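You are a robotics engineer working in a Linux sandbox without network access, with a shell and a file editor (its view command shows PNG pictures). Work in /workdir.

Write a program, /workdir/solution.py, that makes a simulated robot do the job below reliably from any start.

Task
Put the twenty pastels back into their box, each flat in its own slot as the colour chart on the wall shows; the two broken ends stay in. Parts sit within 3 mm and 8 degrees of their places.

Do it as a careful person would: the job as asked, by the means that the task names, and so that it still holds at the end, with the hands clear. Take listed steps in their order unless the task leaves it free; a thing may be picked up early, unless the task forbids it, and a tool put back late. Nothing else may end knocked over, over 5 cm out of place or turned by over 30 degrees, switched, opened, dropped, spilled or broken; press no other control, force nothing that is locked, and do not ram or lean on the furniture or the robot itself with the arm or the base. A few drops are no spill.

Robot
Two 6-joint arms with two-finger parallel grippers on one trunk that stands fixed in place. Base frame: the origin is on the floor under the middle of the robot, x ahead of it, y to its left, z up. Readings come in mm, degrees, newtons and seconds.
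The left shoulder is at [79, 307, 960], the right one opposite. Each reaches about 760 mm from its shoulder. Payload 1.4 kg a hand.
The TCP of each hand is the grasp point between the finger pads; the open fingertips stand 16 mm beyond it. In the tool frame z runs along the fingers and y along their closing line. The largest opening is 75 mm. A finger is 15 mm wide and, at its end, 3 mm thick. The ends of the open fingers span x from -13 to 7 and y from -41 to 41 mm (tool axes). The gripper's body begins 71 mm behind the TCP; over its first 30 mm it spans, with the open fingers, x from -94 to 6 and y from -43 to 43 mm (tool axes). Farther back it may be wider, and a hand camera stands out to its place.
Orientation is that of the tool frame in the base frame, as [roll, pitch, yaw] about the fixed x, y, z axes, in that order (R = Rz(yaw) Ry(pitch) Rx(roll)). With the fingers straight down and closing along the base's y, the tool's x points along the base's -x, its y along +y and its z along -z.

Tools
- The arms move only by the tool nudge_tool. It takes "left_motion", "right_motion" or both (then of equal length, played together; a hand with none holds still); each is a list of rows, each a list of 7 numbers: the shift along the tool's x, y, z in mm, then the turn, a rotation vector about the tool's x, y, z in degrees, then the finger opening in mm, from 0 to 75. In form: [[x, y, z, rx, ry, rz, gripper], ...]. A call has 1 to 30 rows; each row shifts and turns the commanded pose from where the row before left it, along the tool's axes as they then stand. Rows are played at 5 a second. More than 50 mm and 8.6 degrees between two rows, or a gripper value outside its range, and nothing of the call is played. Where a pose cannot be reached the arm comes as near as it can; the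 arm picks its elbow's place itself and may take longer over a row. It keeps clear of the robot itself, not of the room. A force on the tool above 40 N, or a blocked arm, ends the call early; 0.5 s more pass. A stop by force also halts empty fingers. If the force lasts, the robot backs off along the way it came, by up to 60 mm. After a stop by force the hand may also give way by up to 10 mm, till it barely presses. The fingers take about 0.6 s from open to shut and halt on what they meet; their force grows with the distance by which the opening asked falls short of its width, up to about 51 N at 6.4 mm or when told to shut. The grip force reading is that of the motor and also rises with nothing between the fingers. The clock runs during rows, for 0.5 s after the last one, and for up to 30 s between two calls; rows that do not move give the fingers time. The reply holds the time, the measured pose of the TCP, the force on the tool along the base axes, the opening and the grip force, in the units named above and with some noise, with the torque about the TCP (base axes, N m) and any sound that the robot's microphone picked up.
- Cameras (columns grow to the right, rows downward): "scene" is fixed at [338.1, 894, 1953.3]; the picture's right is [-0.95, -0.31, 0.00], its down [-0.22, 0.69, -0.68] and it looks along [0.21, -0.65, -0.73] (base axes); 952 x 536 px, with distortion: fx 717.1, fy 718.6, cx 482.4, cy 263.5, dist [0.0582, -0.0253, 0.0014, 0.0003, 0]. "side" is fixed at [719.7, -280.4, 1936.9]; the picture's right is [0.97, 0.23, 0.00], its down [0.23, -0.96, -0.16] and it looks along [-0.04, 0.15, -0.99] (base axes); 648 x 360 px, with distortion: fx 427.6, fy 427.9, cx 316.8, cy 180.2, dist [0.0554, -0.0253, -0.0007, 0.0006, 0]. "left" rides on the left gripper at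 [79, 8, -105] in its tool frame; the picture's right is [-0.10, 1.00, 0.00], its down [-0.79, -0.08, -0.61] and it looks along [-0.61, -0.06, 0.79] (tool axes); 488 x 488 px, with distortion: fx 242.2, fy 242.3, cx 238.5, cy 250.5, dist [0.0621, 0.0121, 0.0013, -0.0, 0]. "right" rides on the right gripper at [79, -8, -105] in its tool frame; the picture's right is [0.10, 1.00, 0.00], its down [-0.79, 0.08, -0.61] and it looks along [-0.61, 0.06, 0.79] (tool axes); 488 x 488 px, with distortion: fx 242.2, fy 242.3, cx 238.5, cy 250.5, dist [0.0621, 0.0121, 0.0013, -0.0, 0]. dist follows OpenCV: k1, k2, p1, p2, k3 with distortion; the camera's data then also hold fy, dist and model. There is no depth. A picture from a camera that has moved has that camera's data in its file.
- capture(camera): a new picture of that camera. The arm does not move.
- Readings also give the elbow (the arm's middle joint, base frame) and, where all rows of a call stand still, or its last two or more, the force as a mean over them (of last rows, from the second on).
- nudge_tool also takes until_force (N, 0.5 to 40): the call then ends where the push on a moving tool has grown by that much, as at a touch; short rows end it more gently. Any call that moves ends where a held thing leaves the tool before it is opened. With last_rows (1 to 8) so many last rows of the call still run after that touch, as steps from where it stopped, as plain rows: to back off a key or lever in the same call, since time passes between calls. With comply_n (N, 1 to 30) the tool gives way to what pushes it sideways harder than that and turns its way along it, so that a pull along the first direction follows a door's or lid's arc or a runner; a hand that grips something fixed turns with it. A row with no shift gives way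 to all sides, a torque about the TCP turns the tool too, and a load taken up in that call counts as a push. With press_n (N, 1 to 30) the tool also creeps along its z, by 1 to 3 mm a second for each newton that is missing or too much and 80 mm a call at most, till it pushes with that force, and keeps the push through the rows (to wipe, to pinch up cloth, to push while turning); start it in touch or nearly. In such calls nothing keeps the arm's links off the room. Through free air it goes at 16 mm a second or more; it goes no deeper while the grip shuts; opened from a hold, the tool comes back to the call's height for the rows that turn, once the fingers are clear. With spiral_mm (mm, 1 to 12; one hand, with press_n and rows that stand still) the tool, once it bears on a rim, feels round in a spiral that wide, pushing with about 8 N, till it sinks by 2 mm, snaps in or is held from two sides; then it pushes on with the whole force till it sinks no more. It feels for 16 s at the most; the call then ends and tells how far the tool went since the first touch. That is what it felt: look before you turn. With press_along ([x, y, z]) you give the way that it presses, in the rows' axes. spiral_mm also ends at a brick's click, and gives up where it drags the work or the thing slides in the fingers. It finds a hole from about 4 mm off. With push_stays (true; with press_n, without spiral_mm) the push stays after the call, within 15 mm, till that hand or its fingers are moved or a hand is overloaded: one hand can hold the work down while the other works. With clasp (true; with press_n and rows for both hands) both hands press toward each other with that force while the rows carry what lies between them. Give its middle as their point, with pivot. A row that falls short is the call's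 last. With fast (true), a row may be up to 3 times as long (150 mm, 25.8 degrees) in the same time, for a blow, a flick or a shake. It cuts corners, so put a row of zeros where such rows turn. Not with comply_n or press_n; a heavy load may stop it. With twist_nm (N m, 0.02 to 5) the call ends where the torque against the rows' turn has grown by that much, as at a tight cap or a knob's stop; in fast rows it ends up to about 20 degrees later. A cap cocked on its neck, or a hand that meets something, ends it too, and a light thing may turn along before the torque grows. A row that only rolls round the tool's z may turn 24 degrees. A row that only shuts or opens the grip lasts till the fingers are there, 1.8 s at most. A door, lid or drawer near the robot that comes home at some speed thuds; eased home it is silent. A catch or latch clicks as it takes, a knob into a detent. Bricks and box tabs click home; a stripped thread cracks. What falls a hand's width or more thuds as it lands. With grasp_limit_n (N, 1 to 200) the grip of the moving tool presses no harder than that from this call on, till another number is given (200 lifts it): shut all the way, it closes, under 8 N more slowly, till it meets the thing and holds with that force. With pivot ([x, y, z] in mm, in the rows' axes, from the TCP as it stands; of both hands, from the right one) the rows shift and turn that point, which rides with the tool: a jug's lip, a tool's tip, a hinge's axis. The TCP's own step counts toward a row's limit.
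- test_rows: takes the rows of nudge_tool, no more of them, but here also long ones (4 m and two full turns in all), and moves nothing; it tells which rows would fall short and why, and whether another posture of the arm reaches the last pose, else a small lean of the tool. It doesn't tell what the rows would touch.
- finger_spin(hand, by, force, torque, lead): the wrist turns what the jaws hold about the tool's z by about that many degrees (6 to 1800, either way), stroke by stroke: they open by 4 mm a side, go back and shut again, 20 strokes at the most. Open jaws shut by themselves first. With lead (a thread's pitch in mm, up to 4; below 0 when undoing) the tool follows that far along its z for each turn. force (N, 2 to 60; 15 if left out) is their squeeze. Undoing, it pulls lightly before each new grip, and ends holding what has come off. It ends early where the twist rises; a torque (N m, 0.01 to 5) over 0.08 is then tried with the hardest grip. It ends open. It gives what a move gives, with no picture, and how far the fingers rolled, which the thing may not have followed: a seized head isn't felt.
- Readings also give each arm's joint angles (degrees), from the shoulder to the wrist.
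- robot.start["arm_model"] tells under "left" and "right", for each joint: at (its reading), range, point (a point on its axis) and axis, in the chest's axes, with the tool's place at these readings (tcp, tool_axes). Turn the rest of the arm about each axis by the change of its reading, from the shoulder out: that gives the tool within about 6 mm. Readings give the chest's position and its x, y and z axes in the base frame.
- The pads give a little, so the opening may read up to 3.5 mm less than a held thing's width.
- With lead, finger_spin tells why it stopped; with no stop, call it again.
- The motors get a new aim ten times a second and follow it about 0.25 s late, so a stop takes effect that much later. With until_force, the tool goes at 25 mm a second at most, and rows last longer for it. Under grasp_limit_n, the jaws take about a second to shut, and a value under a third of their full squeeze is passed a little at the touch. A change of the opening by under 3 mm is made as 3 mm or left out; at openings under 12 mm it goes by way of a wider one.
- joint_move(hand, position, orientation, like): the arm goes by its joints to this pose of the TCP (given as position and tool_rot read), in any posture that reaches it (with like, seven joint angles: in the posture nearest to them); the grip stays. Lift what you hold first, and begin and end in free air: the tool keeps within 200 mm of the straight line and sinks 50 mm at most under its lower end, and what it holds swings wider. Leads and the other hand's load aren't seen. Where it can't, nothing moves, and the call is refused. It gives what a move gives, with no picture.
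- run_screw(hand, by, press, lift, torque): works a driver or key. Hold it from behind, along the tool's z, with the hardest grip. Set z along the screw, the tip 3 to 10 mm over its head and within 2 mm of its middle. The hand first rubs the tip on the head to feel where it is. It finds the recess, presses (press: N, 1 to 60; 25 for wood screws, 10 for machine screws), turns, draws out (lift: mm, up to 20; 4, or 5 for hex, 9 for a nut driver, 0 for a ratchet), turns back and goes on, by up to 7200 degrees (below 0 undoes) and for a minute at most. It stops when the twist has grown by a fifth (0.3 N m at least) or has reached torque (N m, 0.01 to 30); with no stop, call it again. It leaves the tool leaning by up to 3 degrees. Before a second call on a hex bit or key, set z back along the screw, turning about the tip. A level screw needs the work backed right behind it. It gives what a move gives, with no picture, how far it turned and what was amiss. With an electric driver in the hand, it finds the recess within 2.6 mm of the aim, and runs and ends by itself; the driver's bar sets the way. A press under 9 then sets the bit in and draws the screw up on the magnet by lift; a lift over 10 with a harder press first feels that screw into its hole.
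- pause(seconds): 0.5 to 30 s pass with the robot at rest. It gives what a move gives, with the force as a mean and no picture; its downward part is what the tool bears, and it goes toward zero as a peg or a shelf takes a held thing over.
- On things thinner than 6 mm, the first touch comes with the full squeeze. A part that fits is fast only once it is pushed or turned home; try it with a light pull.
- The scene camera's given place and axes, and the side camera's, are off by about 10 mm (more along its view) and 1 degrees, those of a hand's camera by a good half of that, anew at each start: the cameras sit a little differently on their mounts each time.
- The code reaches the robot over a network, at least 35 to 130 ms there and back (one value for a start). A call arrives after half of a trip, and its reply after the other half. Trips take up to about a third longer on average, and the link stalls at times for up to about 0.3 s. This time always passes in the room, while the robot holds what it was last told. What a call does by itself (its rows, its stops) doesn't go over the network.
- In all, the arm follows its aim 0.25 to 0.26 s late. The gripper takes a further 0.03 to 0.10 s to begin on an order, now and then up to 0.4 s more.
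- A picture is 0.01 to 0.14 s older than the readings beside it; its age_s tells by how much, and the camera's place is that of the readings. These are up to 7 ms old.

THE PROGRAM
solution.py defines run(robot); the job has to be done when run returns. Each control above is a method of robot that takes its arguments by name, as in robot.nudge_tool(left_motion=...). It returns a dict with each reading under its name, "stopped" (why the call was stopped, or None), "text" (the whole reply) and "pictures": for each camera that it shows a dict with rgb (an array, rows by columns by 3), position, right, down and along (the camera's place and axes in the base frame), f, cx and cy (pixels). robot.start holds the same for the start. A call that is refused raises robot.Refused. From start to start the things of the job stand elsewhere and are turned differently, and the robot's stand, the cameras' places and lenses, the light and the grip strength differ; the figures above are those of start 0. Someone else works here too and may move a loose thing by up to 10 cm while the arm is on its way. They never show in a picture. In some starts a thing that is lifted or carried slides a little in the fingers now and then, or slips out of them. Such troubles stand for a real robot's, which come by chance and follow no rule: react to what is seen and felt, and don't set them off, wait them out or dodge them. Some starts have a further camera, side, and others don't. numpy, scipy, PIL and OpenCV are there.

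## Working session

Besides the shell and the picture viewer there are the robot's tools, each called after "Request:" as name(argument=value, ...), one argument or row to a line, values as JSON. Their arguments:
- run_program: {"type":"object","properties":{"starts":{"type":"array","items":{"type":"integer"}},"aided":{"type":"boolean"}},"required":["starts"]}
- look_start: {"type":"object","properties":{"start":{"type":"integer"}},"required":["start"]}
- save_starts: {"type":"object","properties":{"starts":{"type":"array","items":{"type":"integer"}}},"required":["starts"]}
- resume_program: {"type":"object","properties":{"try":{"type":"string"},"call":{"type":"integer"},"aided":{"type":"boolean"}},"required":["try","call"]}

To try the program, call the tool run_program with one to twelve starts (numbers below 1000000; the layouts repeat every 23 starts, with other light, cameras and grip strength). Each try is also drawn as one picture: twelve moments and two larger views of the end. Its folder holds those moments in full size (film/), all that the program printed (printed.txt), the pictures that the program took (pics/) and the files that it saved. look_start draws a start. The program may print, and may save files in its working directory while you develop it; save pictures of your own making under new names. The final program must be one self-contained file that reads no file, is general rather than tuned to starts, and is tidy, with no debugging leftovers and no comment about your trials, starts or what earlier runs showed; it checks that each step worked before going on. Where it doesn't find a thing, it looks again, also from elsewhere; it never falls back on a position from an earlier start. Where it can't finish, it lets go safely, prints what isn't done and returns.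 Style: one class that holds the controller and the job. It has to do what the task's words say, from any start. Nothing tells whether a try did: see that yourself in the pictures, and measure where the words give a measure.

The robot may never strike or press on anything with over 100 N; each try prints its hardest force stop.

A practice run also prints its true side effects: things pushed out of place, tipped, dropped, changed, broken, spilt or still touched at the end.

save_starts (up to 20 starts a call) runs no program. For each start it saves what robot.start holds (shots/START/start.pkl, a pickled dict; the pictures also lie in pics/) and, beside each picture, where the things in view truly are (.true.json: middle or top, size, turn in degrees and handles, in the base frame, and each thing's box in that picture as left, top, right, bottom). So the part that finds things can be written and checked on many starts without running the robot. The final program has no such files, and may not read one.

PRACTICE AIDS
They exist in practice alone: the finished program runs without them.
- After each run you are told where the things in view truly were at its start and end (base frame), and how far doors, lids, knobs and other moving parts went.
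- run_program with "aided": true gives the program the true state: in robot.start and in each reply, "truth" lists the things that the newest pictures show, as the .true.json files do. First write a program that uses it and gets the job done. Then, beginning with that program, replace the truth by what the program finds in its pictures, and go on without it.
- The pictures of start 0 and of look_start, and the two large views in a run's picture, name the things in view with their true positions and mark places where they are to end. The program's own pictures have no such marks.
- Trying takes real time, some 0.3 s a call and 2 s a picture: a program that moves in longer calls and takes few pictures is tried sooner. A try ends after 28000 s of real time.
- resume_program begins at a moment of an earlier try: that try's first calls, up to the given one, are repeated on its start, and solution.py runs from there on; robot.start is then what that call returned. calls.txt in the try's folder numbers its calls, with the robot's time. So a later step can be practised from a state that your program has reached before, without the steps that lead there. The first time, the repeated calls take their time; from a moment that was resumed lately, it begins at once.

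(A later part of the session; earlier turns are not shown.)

```bash
cd /workdir; ls; ls runs | tail -20; cat pr.sh; wc -l p*.py consts.py harness.py
```

```text
consts.py
dev.py
e1.py
e2.py
e3.py
exp_base.py
free.pkl
harness.py
kin.py
mk.py
old
p0_head.py
p1_arm.py
p2_calib.py
p3_pastel.py
p4_box.py
p5_move.py
p6_plan.py
p7_act.py
p8_job.py
past.pkl
pics
pr.sh
runs
sfm.py
sfm17.pkl
shots
solution.py
start0
summ.py
t1.py
t10.py
t11.py
t12.py
t13.py
t14.py
t15.py
t16.py
t17.py
t18.py
t19.py
t2.py
t20.py
t21.py
t22.py
t23.py
t24.py
t25.py
t26.py
t27.py
t28.py
t29.py
t3.py
t30.py
t31.py
t32.py
t33.py
t34.py
t35.py
t36.py
t37.py
t38.py
t39.py
t4.py
t40.py
t41.py
t42.py
t43.py
t44.py
t45.py
t46.py
t47.py
t48.py
t49.py
t5.py
t50.py
t51.py
t52.py
t53.py
t54.py
t55.py
t56.py
t57.py
t6.py
t60.py
t61.py
t62.py
t63.py
t64.py
t65.py
t66.py
t67.py
t7.py
t8.py
t9.py
v
x1.py
x2.py
x3.py
x4.py
x5.py
x6.py
x7.py
011_start109
012_start109
013_start109
014_start109
015_start112
015_start113
015_start114
015_start115
015_start116
015_start117
016_start114
017_start114
018_start114
019_start114
020_start118
020_start119
020_start120
020_start121
020_start122
020_start123
#!/bin/bash
grep -v "settle" runs/$1*/printed.txt | grep -v "^\.\.\." | sed -e 's/ rot .* w / w /' -e 's/ [0-9]*s\]/]/' | cut -c1-110
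   99 p0_head.py
  107 p1_arm.py
  163 p2_calib.py
  154 p3_pastel.py
  100 p4_box.py
  150 p5_move.py
  164 p6_plan.py
  249 p7_act.py
  121 p8_job.py
   67 consts.py
   43 harness.py
 1417 total
```

```bash
cd /workdir; cat p0_head.py consts.py p1_arm.py
```

```text
"""Put twenty pastels back into their box, each into the slot that the colour chart gives it."""
from itertools import product
from types import SimpleNamespace as Record

import cv2
import numpy as np
from scipy.ndimage import distance_transform_edt, gaussian_filter1d, map_coordinates, maximum_filter1d
from scipy.optimize import linear_sum_assignment
from scipy.spatial.transform import Rotation

HANDS = ('left', 'right')
JOINTS = [0, 1, 3, 4, 5, 6]     # the readings that belong to real joints
TABLE = 760.0                   # the calibration makes this the height of the table top
DOWN = np.diag([-1.0, 1.0, -1.0])


def turn(vector):
    return cv2.Rodrigues(np.asarray(vector, float))[0]


def turn_of(matrix):
    return Rotation.from_matrix(matrix).as_rotvec()


def frame(rotation=np.eye(3), position=(0, 0, 0)):
    result = np.eye(4)
    result[:3, :3], result[:3, 3] = rotation, position
    return result


def twist(values):
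    """Frame from a shift in mm and a rotation vector in degrees."""
    return frame(turn(np.radians(values[3:])), values[:3])


def flat(x, y, yaw, z=TABLE):
    return twist([x, y, z, 0, 0, yaw])


def raised(pose, rise):
    return frame(position=(0, 0, rise)) @ pose


def height_of(pose):
    return pose[2, 3] - TABLE


def yaw_of(pose):
    return np.degrees(np.arctan2(pose[1, 0], pose[0, 0]))


def flattened(pose):
    return flat(*pose[:2, 3], yaw_of(pose))


def apply(pose, points):
    return np.asarray(points, float) @ pose[:3, :3].T + pose[:3, 3]


def apart(a, b):
    return np.hypot(*(a[:2, 3] - b[:2, 3]))


def inverse(pose):
    return frame(pose[:3, :3].T, -pose[:3, :3].T @ pose[:3, 3])


def tool_pose(position, yaw, lean=0.0, roll=0.0):
    """Fingers down; at yaw 0 the camera is on the robot's side and a lean points the fingers away from it."""
    return frame(Rotation.from_euler('ZYX', [yaw, -lean, roll], degrees=True).as_matrix() @ DOWN, position)


def fit(residuals, x, scale, rounds, steps=1e-3):
    """Gauss-Newton; residuals(x) gives the data's misfit, weighted against outliers, and the priors' misfit."""
    x = np.array(x, float)
    for width in np.broadcast_to(scale, rounds):
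        data, prior = residuals(x)
        now = np.r_[data, prior]
        slope = np.array([(np.concatenate(residuals(x + step)) - now) / steps for step in steps * np.eye(len(x))])
        weight = np.r_[1 / (1 + (data / width) ** 2), np.ones(len(prior))]
        x -= np.linalg.solve((slope * weight) @ slope.T, (slope * weight) @ now)
    return x


class Mishap(Exception):
    """A step didn't work out."""


class PastelJob:
    def __init__(self, robot):
        self.robot = robot
        self.arms = [self.make_arm(hand) for hand in HANDS]
        self.pastels = [Record(index=k, name=name, colour=np.array(colour), length=length, worn=name == 'black',
                               size=min(slot_length - 1.4, length + 5), slot=np.array([x, y]), slot_length=slot_length,
                               pose=None, last=None, misses=[], home=False, tries=0)
                        for k, (name, colour, length, x, y, slot_length) in enumerate(CHART)]
        self.home = self.box = self.work = self.grid = self.room = None
        self.busy, self.box_lost = self.arms[0], False

GAMMA = 2.2

# The hand. Its frame here is that of the TCP moved to the ends of the fingers.
TIP = 16.0
TIP_SPAN = 78.0                 # between the middles of the open fingertips
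TIP_CORNER = (6.3, 0, -2.7)     # the place between the fingertips' corners that the hand's camera sees
FINGER = np.array([[(7, 0, 0), (-6, 0, 0), (7, 3, 0), (-6, 3, 0), (9, 0, -30), (8, 7, -30), (-27, 0, -30), (-27, 7, -30)],
                   [(9, 0, -30), (8, 7, -30), (-27, 0, -30), (-27, 7, -30), (11, 0, -85), (6, 27, -66), (6, 27, -85),
                    (-55, 0, -66)]], float)

# The arm's errors: its foot's pose, joint offsets, sag, backlash and the camera's pose on the hand.
ERROR_SPREAD = np.r_[8, 8, 6, 1, 1, 1.5, 2, 2, 3, 3, 3, 0.5, 0.5, 0.4, [0.06] * 6, [0.4] * 3, [0.6] * 3]
ERROR_MEAN = np.r_[0, 0, 0, 0, -0.5, 0, [0] * 5, 0.5, 0, 0.5, 0.2, 0.06, 0, 0.05, 0.07, 0.07, [0] * 6]
VIEW_SPREAD = np.array([1.2, 1.2, 0.3, 0.25, 0.25, 0.6])

STRAIGHT_ELBOW = 28.0           # the elbow is kept bent beyond this reading
LAG = np.array([0.38, 1.2, 0.95, 0.95, 0.68, 0.62])     # degrees by which friction stops each joint short of its aim
STIFFNESS = np.array([1400, 1400, 1400, 175, 175, 175])     # N mm a degree
CARRY = 60.0                    # height of the fingertips on the way across the table
WOOD = np.array([0.39, 0.56])

# Poses for looking over the table, for the right arm: bearing, distance, height, yaw from the bearing, lean, roll.
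SURVEY = [(-16, 400, 124, 100, -10, 0), (-16, 490, 124, 100, 0, 0), (32, 490, 124, 100, -10, 0),
          (32, 400, 124, 100, -10, 0), (24, 450, 124, 50, 0, 0), (22, 568, 106, 0, 30, 0),
          (32, 450, 124, -100, -10, 0), (28, 460, 44, -70, 0, 12), (0, 400, 124, -100, -10, 0),
          (8, 400, 124, -50, -10, 0), (-8, 400, 124, -50, -10, 0), (14, 440, 44, 10, 0, 0)]
REST = (-30, 300, 175, 0, 0, 0)

# The box: x runs to its far end, y to its left.
BOX = np.array([101.9, 63.8])   # half of its length and of its width
RIM, FOAM, FLOOR, SLOT_WIDTH = 22.0, 15.7, 6.0, 10.8

EDGE_STEP = 0.25
BOX_SPREAD = np.array([8, 8, 1.2, 0.6, 0.6, 8])

SIDE = 10.0
HUE_SCALE = np.diag([1 / 0.11, 1 / 0.2])
# The chart, column by column from the back: name, tones against the wood, length, and the slot's x, y and length.
CHART = [
    ('yellow', (-0.39, 0.32, 0.32), 54, 88.2, 30.5, 55.3),
    ('light green', (-1.48, -0.20, 0.05), 52, 68.6, 29.9, 54.8),
    ('teal', (-2.70, -0.60, -0.33), 50, 49.3, 29.9, 53.5),
    ('dark green', (-1.65, -0.61, -0.53), 53, 30.5, 28.9, 56.3),
    ('sky blue', (-2.29, -1.03, -0.25), 52, 10.8, 29.0, 55.0),
    ('royal blue', (-1.46, -1.43, -0.38), 51, -8.9, 28.6, 54.6),
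    ('navy blue', (-0.84, -1.04, -0.52), 51, -28.8, 28.6, 55.2),
    ('umber', (-0.37, -0.54, -0.41), 51, -48.3, 29.1, 54.5),
    ('dark grey', (-0.52, -0.69, -0.59), 51, -67.6, 28.3, 54.9),
    ('black', (-0.51, -0.69, -0.74), 41, -87.0, 27.7, 54.8),
    ('white', (-0.49, -0.60, 0.70), 34, 87.5, -21.8, 35.4),
    ('ochre', (-0.28, -0.14, 0.40), 34, 68.2, -23.6, 37.8),
    ('peach', (-0.29, -0.41, 0.60), 53, 48.9, -32.2, 54.5),
    ('light orange', (-0.06, 0.65, 0.13), 52, 29.4, -33.2, 53.7),
    ('dark orange', (0.24, 0.13, 0.09), 52, 9.4, -33.1, 53.8),
    ('red', (0.74, -0.53, -0.02), 52, -10.4, -33.0, 54.5),
    ('magenta', (0.49, -1.32, 0.19), 51, -29.9, -33.6, 52.5),
    ('violet', (-0.21, -1.45, -0.01), 51, -49.0, -33.9, 52.2),
    ('sienna', (0.12, -0.29, -0.11), 49, -69.1, -33.8, 51.8),
    ('dark brown', (-0.08, -0.50, -0.34), 49, -88.9, -33.6, 52.1),
]

BITE = 4.3                      # how far a held pastel stands out below the fingertips
SQUEEZE = 2.8                   # the fingers are asked to shut this much beyond a pastel's width; much more crushes it
LEANS = (0, 8, -8, 15, -15, 22, 28)
DROP = 9.0                      # a pastel enters its slot with its outer end this much lower,
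BACK = 6.5                      # and this far from the slot's end
BEHIND = 16.0                   # the fingers that shove it home start this far from the slot's other end
    # ------------------------------------------------------------------ kinematics

    def make_arm(self, hand):
        start = self.robot.start
        model = start['arm_model'][hand]
        axes, origin = np.array(start['chest axes']).T, np.array(start['chest position'])
        axis = np.array(model['axis'])[JOINTS] @ axes.T
        arm = Record(hand=hand, side=1 if hand == 'left' else -1, at=np.array(model['at'])[JOINTS],
                     limits=np.array(model['range'], float)[JOINTS],
                     point=np.array(model['point'])[JOINTS] @ axes.T + origin,
                     axis=axis / np.linalg.norm(axis, axis=1)[:, None],
                     tool=frame(Rotation.from_matrix(axes @ np.array(model['tool_axes']).T).as_matrix(),
                                axes @ np.array(model['tcp']) + origin),
                     errors=ERROR_MEAN, opening=75.0)
        picture = start['pictures'][hand]
        arm.mount = inverse(self.read_pose(arm, start)) @ self.picture_pose(picture)
        arm.eye = frame(position=(0, 0, -TIP)) @ arm.mount
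        arm.focal = np.array([picture['f'], picture.get('fy', picture['f'])])
        arm.centre = np.array([picture['cx'], picture['cy']])
        arm.size = picture['rgb'].shape[:2]
        arm.dist = np.array(picture.get('dist', np.zeros(5)), float)
        arm.q = arm.aim = self.read_joints(arm, start)
        arm.slack, arm.lag, arm.wood, arm.held = np.zeros(6), LAG, WOOD, None
        tool, points, axes = self.chain(arm, np.array([0, 0, 90, 90, 90, 0]))
        wrist = np.r_[points[5, :2], points[4, 2]]
        arm.wrist = apply(inverse(tool), wrist)
        arm.links = np.diff([*points[:4], wrist], axis=0)[:, [0, 2]]
        arm.signs = np.sign([axes[0, 2], 1, 1, 1, axes[4, 0], axes[5, 2]])
        return arm

    @staticmethod
    def read_pose(arm, reply):
        return frame(Rotation.from_euler('xyz', reply[arm.hand + '_tool_rot'], degrees=True).as_matrix(),
                     reply[arm.hand + '_position'])

    @staticmethod
    def picture_pose(picture):
        axes = np.array([picture[name] for name in ('right', 'down', 'along')]).T
        return frame(Rotation.from_matrix(axes).as_matrix(), picture['position'])

    def read_joints(self, arm, reply):
        return self.refine_joints(arm, np.array(reply[arm.hand + '_joint angles'])[JOINTS], self.read_pose(arm, reply))

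    def refine_joints(self, arm, coarse, pose):
        """Joint angles made to agree with a pose reading, which has finer steps."""
        end, points, axes = self.chain(arm, coarse)
        slope = self.jacobian(end, points, axes)
        return coarse + np.linalg.solve(slope.T @ slope + 0.05 * np.eye(6), slope.T @ self.gap(end, pose))

    @staticmethod
    def chain(arm, q):
        """The tool's pose as the motors read it, with a point on each joint's axis and that axis."""
        rotation, shift, points, axes = np.eye(3), np.zeros(3), [], []
        for point, axis, angle in zip(arm.point, arm.axis, np.radians(q - arm.at)):
            points.append(rotation @ point + shift)
            axes.append(rotation @ axis)
            rotation = rotation @ turn(axis * angle)
            shift = points[-1] - rotation @ point
        return frame(rotation, shift) @ arm.tool, np.array(points), np.array(axes)

    @staticmethod
    def jacobian(end, points, axes):
        return np.radians(np.vstack([np.cross(axes, end[:3, 3] - points).T, 200 * axes.T]))

    @staticmethod
    def gap(pose, goal):
        return np.r_[goal[:3, 3] - pose[:3, 3], 200 * turn_of(goal[:3, :3] @ pose[:3, :3].T)]

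    def tip_pose(self, arm, q, slack=np.zeros(6), errors=None):
        """Where the point between the fingertips truly is: the readings corrected for offsets, sag and backlash."""
        base, offsets, sag, backlash, _ = np.split(arm.errors if errors is None else errors, [6, 11, 14, 20])
        shoulder, elbow, wrist = np.sin(np.radians(np.cumsum(q[1:4])))
        load = np.array([0.55 * shoulder + 0.35 * elbow + 0.1 * wrist, 0.75 * elbow + 0.25 * wrist, wrist])
        true = q + np.r_[0, offsets] + np.r_[0, sag * load, 0, 0] + backlash * slack
        foot = frame(position=arm.point[0])
        return foot @ twist(base) @ inverse(foot) @ self.chain(arm, true)[0] @ frame(position=(0, 0, TIP))

    def camera_pose(self, arm, q, slack=np.zeros(6), errors=None):
        errors = arm.errors if errors is None else errors
        return self.tip_pose(arm, q, slack, errors) @ twist(errors[20:]) @ arm.eye

    @staticmethod
    def ideal_joints(arm, tool):
        """Joint angles for a pose of the TCP, elbow up, or those that stretch the arm toward it."""
        x, y, z = apply(tool, arm.wrist) - arm.point[0]
        bearing = np.arctan2(y, x)
        pitch, roll, spin = Rotation.from_matrix(turn((0, 0, -bearing)) @ tool[:3, :3] @ DOWN).as_euler('YXZ')
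        shoulder, upper, fore, hand = arm.links
        reach = np.array([np.hypot(x, y), z]) - shoulder - hand[1] * np.array([np.sin(pitch), np.cos(pitch)])
        a, b, c = np.linalg.norm([upper, fore, reach], axis=1)
        bend = np.arccos(np.clip((c * c - a * a - b * b) / (2 * a * b), -1, 1))
        first = np.arctan2(*reach) - np.arctan2(b * np.sin(bend), a + b * np.cos(bend))
        second = bend - np.arctan2(*fore)
        return np.degrees([bearing, first, second, pitch - first - second, roll, spin]) * arm.signs + (0, 0, 90, 90, 90, 0)

    def nearest_joints(self, arm, tip, slack=np.zeros(6)):
        tool = tip @ frame(position=(0, 0, -TIP))
        for _ in range(3):
            q = self.ideal_joints(arm, tool)
            tool = self.chain(arm, q)[0] @ inverse(self.tip_pose(arm, q, slack)) @ tip
        return self.ideal_joints(arm, tool)

    def ease(self, arm, tip):
        """How many degrees the joints have to spare at this pose of the fingertips; below zero it is out of reach."""
        q = self.nearest_joints(arm, tip)
        return min(*(q - arm.limits[:, 0] - 3), *(arm.limits[:, 1] - 3 - q), (q[2] - STRAIGHT_ELBOW) / 2)
```

```bash
cd /workdir; cat p5_move.py p6_plan.py
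```

```text
    # ------------------------------------------------------------------ moving

    def note(self, arm, reply):
        """Take over what a move's reply says about this arm."""
        arm.q = self.read_joints(arm, reply)
        arm.slack = np.where(np.abs(arm.q - arm.aim) > 0.15, np.tanh((arm.q - arm.aim) / 0.3), arm.slack)
        arm.width, arm.grip = reply[arm.hand + '_gripper_width'], reply[arm.hand + '_gripper_force']
        arm.tip = self.tip_pose(arm, arm.q, arm.slack)

    def jump(self, arm, q):
        """Go by the joints; afterwards the robot's aim is known for certain."""
        arm.aim, pose = q, self.chain(arm, q)[0]
        self.note(arm, self.robot.joint_move(hand=arm.hand, position=pose[:3, 3].tolist(), like=np.insert(q, 2, 0).tolist(),
                                             orientation=Rotation.from_matrix(pose[:3, :3]).as_euler('xyz', True).tolist()))

    def play(self, arm, aims, opening=None, **options):
        """Send joint aims as rows. If the robot breaks off, the hand is raised and Mishap tells of it."""
        rows, openings = [], np.broadcast_to(arm.opening if opening is None else opening, len(aims)).astype(float).tolist()
        for aim, arm.opening in zip(np.clip(aims, arm.limits[:, 0] + 0.7, arm.limits[:, 1] - 0.7), openings):
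            step = inverse(self.chain(arm, arm.aim)[0]) @ self.chain(arm, aim)[0]
            shift, spin = step[:3, 3], turn_of(step[:3, :3])
            count = int(max(np.linalg.norm(shift) / 48, np.degrees(np.linalg.norm(spin)) / 8.4)) + 1
            rows += [[*(shift @ turn(spin * k / count) / count).tolist(), *np.degrees(spin / count).tolist(), arm.opening]
                     for k in range(count)]
            arm.aim = aim
        for first in range(0, len(rows), 30):
            reply = self.robot.nudge_tool(**{arm.hand + '_motion': rows[first:first + 30]}, **options)
            self.note(arm, reply)
            trouble = reply['stopped'] or next((name for name in reply if 'out of reach' in name), None)
            if trouble:
                arm.lost = arm.tip[:3, 3]
                self.jump(arm, self.nearest_joints(arm, raised(arm.tip, max(CARRY - height_of(arm.tip), 0))))
                raise Mishap(f'the {arm.hand} arm was stopped: {trouble}')

    def way(self, arm, start, goal, pace=5.0):
        """Aims from one set of joint angles to another, with the fingertips' height changing evenly."""
        count = int((np.abs(goal - start) / (0.8, 1, 1, 1.2, 1.2, 1.6)).max() / pace) + 1
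        low, high = (self.tip_pose(arm, q)[2, 3] for q in (start, goal))
        aims = []
        for part in np.arange(1, count) / count:
            tip = self.tip_pose(arm, start + part * (goal - start))
            aims.append(self.nearest_joints(arm, raised(tip, low + part * (high - low) - tip[2, 3])))
        return aims + [goal]

    def route(self, arm, goal):
        """Aims that take the hand up to the carrying height, across, and down to these joint angles."""
        stops = [arm.aim]
        for q in (arm.aim, goal):
            tip = self.tip_pose(arm, q)
            if height_of(tip) < CARRY - 5:
                stops.append(self.nearest_joints(arm, raised(tip, CARRY - height_of(tip))))
        stops.append(goal)
        return [aim for a, b in zip(stops, stops[1:]) for aim in self.way(arm, a, b)]

    def travel(self, arm, tip, opening=None):
        q = self.nearest_joints(arm, tip)
        aims = self.route(arm, q)
        self.play(arm, aims[:-1] + [q + arm.lag * np.sign(q - ([arm.aim] + aims)[-2])], opening)
        self.jump(arm, arm.aim)

    def settle(self, arm, tip, free=True):
        """Go the last bit to a pose: each joint takes a run-up and is aimed beyond its goal by what friction keeps back."""
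        change = self.nearest_joints(arm, tip) - arm.q
        short = np.abs(change) < 1
        way = np.sign(np.where(short, 0.05 - self.jacobian(*self.chain(arm, arm.q))[2], change))
        q = self.nearest_joints(arm, tip, -0.8 * way)
        start = np.where(short, q - way, arm.q)
        back = [start - way * arm.lag * short] * 2
        parts = np.minimum(np.linspace(0, 1, 6)[:, None] * (2.5, 1, 1, 1, 2.5, 2.5), 1)
        self.play(arm, back + list(start + parts * (q - start) + way * arm.lag) + [q + way * arm.lag])
        if free:
            arm.lag = np.clip(arm.lag + 0.2 * np.clip((q - arm.q) * way, -0.6, 0.6), 0.5 * LAG, 1.7 * LAG)

    def push(self, arm, tips, force=0.0):
        """Lead the hand through these poses, with the joints' friction made up for; at the last it presses down."""
        aims, last, way = [], arm.q, np.zeros(6)
        for tip in tips:
            q = self.nearest_joints(arm, tip, arm.slack)
            way, last = np.clip(way + (q - last) / 0.2, -1, 1), q
            aims.append(q + arm.lag * way)
        end, points, axes = self.chain(arm, last)
        down = -self.jacobian(end @ frame(position=(0, 0, TIP)), points, axes)[2]
        self.play(arm, aims + [aims[-1] + part * np.degrees(force * down) / STIFFNESS for part in (0.5, 1)])

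    def rise(self, arm, height, opening=None):
        q = self.nearest_joints(arm, raised(arm.tip, height - height_of(arm.tip)))
        lag = arm.lag * np.clip((q - arm.q) / 0.5, -1, 1)
        self.play(arm, [aim + lag for aim in self.way(arm, arm.q, q, 1.5) + [q]], opening)

    def fingers(self, arm, *openings):
        """Move the fingers through these openings, with the arm resting where it is."""
        self.play(arm, [arm.q] * (len(openings) + 2), [*openings, openings[-1], openings[-1]])

    @staticmethod
    def around(arm, bearing, distance, height, yaw, lean, roll):
        """A pose given from the arm's foot, mirrored for the left arm."""
        angle = np.radians(-arm.side * bearing)
        place = arm.point[0, :2] + distance * np.array([np.cos(angle), np.sin(angle)])
        return tool_pose((*place, TABLE + height), -arm.side * (bearing + yaw), lean, -arm.side * roll)

    def look(self, arm):
        picture = self.robot.capture(camera=arm.hand)['pictures'][arm.hand]
        q = self.refine_joints(arm, arm.q, self.picture_pose(picture) @ inverse(arm.mount))
        arm.q, arm.tip = q, self.tip_pose(arm, q, arm.slack)
        return Record(arm=arm, q=q, slack=arm.slack, rgb=np.asarray(picture['rgb']), tones=None, tip=arm.tip,
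                      pose=self.camera_pose(arm, q, arm.slack), clear=self.clear_mask(arm, arm.width))

    def use(self, arm):
        """Get the other arm out of this one's way."""
        self.busy = arm
        for other in self.arms:
            if other is not arm and apart(other.tip, self.around(other, *REST)) > 40:
                self.travel(other, self.around(other, *REST))

    def sweep(self, arm):
        self.use(arm)
        views = []
        for pose in SURVEY:
            self.travel(arm, self.around(arm, *pose), 75)
            views.append(self.look(arm))
        return views

    def survey(self):
        """Look over the table with both hands, and calibrate the arms and their cameras from the pictures."""
        views = []
        for arm in self.arms:
            self.jump(arm, self.nearest_joints(arm, self.around(arm, *REST)))
        for arm in self.arms:
            own = self.sweep(arm)
            self.find_fingers(arm, own)
            for view in own:
                view.pose, view.clear = self.camera_pose(arm, view.q, view.slack), self.clear_mask(arm, 75)
            arm.wood = np.median([self.wood_tone(view)[:2] for view in own], 0)
            views += own
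        views = self.calibrate(views)
        for arm in self.arms:
            arm.tip = self.tip_pose(arm, arm.q, arm.slack)
        return views

    def watch(self, place, yaw=0):
        """A picture of this place of the table from the nearer arm, with the hand turned by that angle."""
        arm = min(self.arms, key=lambda arm: np.hypot(*(place[:2] - arm.point[0, :2])))
        x, y = place[:2] - arm.point[0, :2]
        bearing, distance = -arm.side * np.degrees(np.arctan2(y, x)), np.hypot(x, y)
        poses = [self.around(arm, bearing, max(distance - short, 300), 105, yaw, lean, 0)
                 for short in range(0, 600, 25) for lean in ((0, 10, 20, 30) if yaw == 0 else (0,))]
        self.use(arm)
        self.travel(arm, next((pose for pose in poses if self.ease(arm, pose) > 1), poses[-1]), 75)
        return self.look(arm)

    # ------------------------------------------------------------------ planning

    def map_table(self, views):
        """Note for each place how far it is from the table's edge and from the things that are not of the job."""
        tones, seen, self.grid = self.table_map(views, TABLE)
        free = seen & (np.abs(tones[..., :2]) < (0.25, 0.38)).all(2)
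        free |= self.box_distance(self.box, self.grid) < 12
        for pastel in self.pastels:
            if pastel.pose is not None:
                free |= self.pastel_distance(pastel, self.grid) < 10
        free = cv2.morphologyEx(np.uint8(free), cv2.MORPH_CLOSE, np.ones((4, 4)))
        self.room = 4 * (distance_transform_edt(free) - distance_transform_edt(1 - free))

    def table_room(self, points):
        return map_coordinates(self.room, ((points[..., :2] - self.grid[0, 0, :2]) / 4).T, order=1).T

    @staticmethod
    def box_distance(box, points):
        return (np.abs(apply(inverse(box), points)[..., :2]) - BOX).max(-1)

    @staticmethod
    def pastel_distance(pastel, points):
        local = apply(inverse(pastel.pose), points)
        return np.hypot(np.maximum(np.abs(local[..., 0]) - pastel.length / 2 + 3, 0), local[..., 1]) - SIDE / 2

    def loose_room(self, points, pastel, boxes):
        """How far points are from the other pastels on the table and from the box at these poses."""
        return np.min([self.box_distance(box, points) for box in boxes]
                      + [self.pastel_distance(other, points) for other in self.pastels
                         if other is not pastel and other.pose is not None and not other.home], 0)

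    @staticmethod
    def grasp_pose(pose, grasp):
        height = TABLE + (BITE if height_of(pose) < SIDE else FOAM + 1)
        height += 6 * abs(np.sin(np.radians(grasp.lean)))
        return tool_pose((*pose[:2, 3], height), yaw_of(pose) + grasp.turn, grasp.lean, grasp.roll)

    def grasp_ease(self, pose, grasp):
        tip = self.grasp_pose(pose, grasp)
        ease = self.ease(grasp.arm, raised(tip, 25))
        return ease if ease < 0 else min(ease, self.ease(grasp.arm, tip))

    def grasp_opening(self, pastel, grasp):
        """The opening that leaves the fingers most room around the pastel, and that room."""
        tip = self.grasp_pose(pastel.pose, grasp)
        width = pastel.length + 3 if grasp.turn % 180 else SIDE
        if height_of(pastel.pose) > SIDE:
            return width + 11, -5.0 * bool(grasp.turn % 180)
        options = []
        for play in (10, 8, 6, 4):
            points = apply(tip, [(x, side * (width / 2 + play + 4), 0) for x in (-12, 0, 10) for side in (-1, 1)])
            options.append((min(play, self.loose_room(points, pastel, [self.box]).min()), min(width + 2 * play, 75)))
        return max(options)[::-1]

    @staticmethod
    def make_entry(pastel, yaw):
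        """The pose in the box in which a pastel's outer end, tilted down, is about to enter its slot."""
        outward = np.sign(pastel.slot[1])
        back = (pastel.slot_length - pastel.size) / 2 if pastel.worn else BACK
        point = np.r_[pastel.slot + (0, outward * (pastel.slot_length / 2 - back)), FOAM]
        return Record(point=point, pose=frame(turn((-outward * DROP / pastel.size, 0, 0)), point)
                      @ flat(0, -outward * pastel.size / 2, yaw, SIDE / 2))

    def find_entry(self, box, pastel, arm, lean, least=0):
        """How this arm can best bring the pastel into its slot, holding it with that lean; None if it can't."""
        centre = flat(0, 0, 0, TABLE + SIDE / 2)
        hold = inverse(self.grasp_pose(centre, Record(turn=0, lean=lean, roll=0))) @ centre
        entries = [self.make_entry(pastel, yaw) for yaw in (90, -90)]
        for entry in entries:
            entry.merit = min(8, *(self.ease(arm, raised(box @ entry.pose @ inverse(hold), rise)) for rise in (16, -10)))
        return max((entry for entry in entries if entry.merit > least), key=lambda entry: entry.merit, default=None)

    def slot_pose(self, pastel, along, lean):
        """The pose of shut fingers that stand on the foam in line with a slot, this far out from its inner end."""
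        x, y = pastel.slot + (min(lean / 5, 3), np.sign(pastel.slot[1]) * (along - pastel.slot_length / 2))
        return self.box @ tool_pose((x, y, FOAM + 6.5 * np.sin(np.radians(lean))), 0, lean)

    def find_shover(self, pastel):
        """The arm, and its lean, that best reaches the foam around this pastel's slot."""
        options = []
        for arm, lean in product(self.arms, range(0, 42, 6)):
            ease = min(self.ease(arm, raised(self.slot_pose(pastel, along, lean), rise))
                       for along, rise in product((-BEHIND, pastel.slot_length / 2), (25, -6)))
            options.append((100 * min(ease, 0) + min(ease, 5) - 0.3 * lean + 12 * (arm is self.busy), arm, lean))
        return max(options, key=lambda option: option[0])[1:]

    def placers(self, box, pastel):
        """For each arm that reaches the pastel's slot, the grasp with the least lean that does."""
        leans = [next((lean for lean in LEANS if self.find_entry(box, pastel, arm, lean)), None) for arm in self.arms]
        return [Record(arm=arm, turn=0, lean=lean, roll=0) for arm, lean in zip(self.arms, leans) if lean is not None]

    def plan_work(self):
        """Choose where the box has to be drawn for the arms to reach all of its slots."""
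        outline = np.array([(x * BOX[0], y * BOX[1], 0) for x in np.linspace(-1, 1, 9) for y in (-1, 1)])
        options = []
        for slant in (0, -0.09, 0.09, -0.18, 0.18):
            poses = []
            for distance in range(0, 400, 8):
                pose = self.home @ flat(-distance, slant * distance, 0, 0)
                room = self.table_room(apply(pose, outline if slant else outline[:2] * (1, 0.6, 1)))
                if distance > 30 and room.min() < 1:
                    break
                poses.append((distance, pose))
            for distance, pose in poses[::-4][:3]:
                self.work = pose
                lean = max(min((abs(grasp.lean) for grasp in self.placers(pose, self.pastels[k])), default=90) for k in (0, 10))
                options.append((lean + 50 * abs(slant) + 0.02 * distance, pose))
        self.work = min(options, key=lambda option: option[0])[1]

    def lane(self):
        """Poses of the box on its way to where it is filled."""
        return [frame(self.work[:3, :3], place) for place in np.linspace(self.box[:3, 3], self.work[:3, 3], 12)]

    def plan_placing(self, pastel):
        """A grasp by which the pastel can go straight into its slot, or None."""
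        options = []
        for lean in LEANS if height_of(pastel.pose) < SIDE else ():
            for arm, turn in product(self.arms, (0, 180)):
                grasp = Record(arm=arm, turn=turn, lean=lean, roll=0)
                ease = self.grasp_ease(pastel.pose, grasp)
                entry = ease > 0 and self.grasp_opening(pastel, grasp)[1] > 1 and self.find_entry(self.box, pastel, arm, lean)
                if entry:
                    options.append((min(ease, 6) + entry.merit - 0.4 * abs(lean) + (arm is self.busy), grasp))
        return max(options, key=lambda option: option[0], default=(0, None))[1]

    def find_spot(self, pastel, grasp, placer):
        """A free pose on the table where the one grasp can lay the pastel and the other take it, or None."""
        places = self.grid[::4, ::4].reshape(-1, 3)
        far = np.max([np.hypot(*(places - arm.point[0])[:, :2].T) for arm in (grasp.arm, placer.arm)], 0)
        usable = (self.table_room(places) > 25) & (far < 620)
        places, far, boxes, spots = places[usable], far[usable], self.lane(), []
        for yaw in range(0, 180, 30):
            points = places[:, None] + apply(flat(0, 0, yaw, 0), [(x, 0, 0) for x in (-25, -12, 0, 12, 25)])
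            room = np.minimum(self.loose_room(points, pastel, boxes), self.table_room(points) - 10).min(1)
            cost = np.abs(far - 400) + 0.2 * np.hypot(*(places - self.work[:3, 3])[:, :2].T) - 12 * np.minimum(room, 32)
            spots += [(cost[k], flat(*places[k, :2], yaw, TABLE + SIDE / 2)) for k in np.nonzero(room > 22)[0]]
        level = Record(arm=grasp.arm, turn=grasp.turn, lean=grasp.lean, roll=0)
        for _, spot in sorted(spots, key=lambda option: option[0])[:300]:
            poses = (spot, spot @ flat(0, 0, 180, 0))
            if any(self.grasp_ease(pose, placer) > 3 for pose in poses):
                for pose in poses:
                    if self.grasp_ease(pose, level) > 2:
                        return pose
        return None

    def plan_ferrying(self, pastel):
        """A grasp, and a free spot where it can lay the pastel, if possible for an arm that reaches its slot."""
        grasps = []
        for arm, turn, lean, roll in product(self.arms, (0, 180, 90, 270), (0, 14, 26, 38, -14, -26), (0, 10, -10)):
            grasp = Record(arm=arm, turn=turn, lean=lean, roll=roll)
            ease = self.grasp_ease(pastel.pose, grasp)
            if ease > 0:
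                room = self.grasp_opening(pastel, grasp)[1]
                grasps.append((abs(lean) + 1.5 * abs(roll) + 20 * bool(turn % 180) - 2 * min(ease, 6) - 8 * min(room, 5), grasp))
        placers = self.placers(self.lane()[-1], pastel)
        options = [(cost + 0.7 * abs(placer.lean) + 6 * (placer.arm is not grasp.arm), grasp, placer)
                   for cost, grasp in sorted(grasps, key=lambda option: option[0])[:5] for placer in placers]
        options += [(cost + 100, grasp, Record(arm=grasp.arm, turn=0, lean=0, roll=0)) for cost, grasp in grasps]
        for _, grasp, placer in sorted(options, key=lambda option: option[0])[:14]:
            spot = self.find_spot(pastel, grasp, placer)
            if spot is not None:
                return grasp, spot
        raise Mishap(f'there is no way to fetch the {pastel.name} pastel')
```

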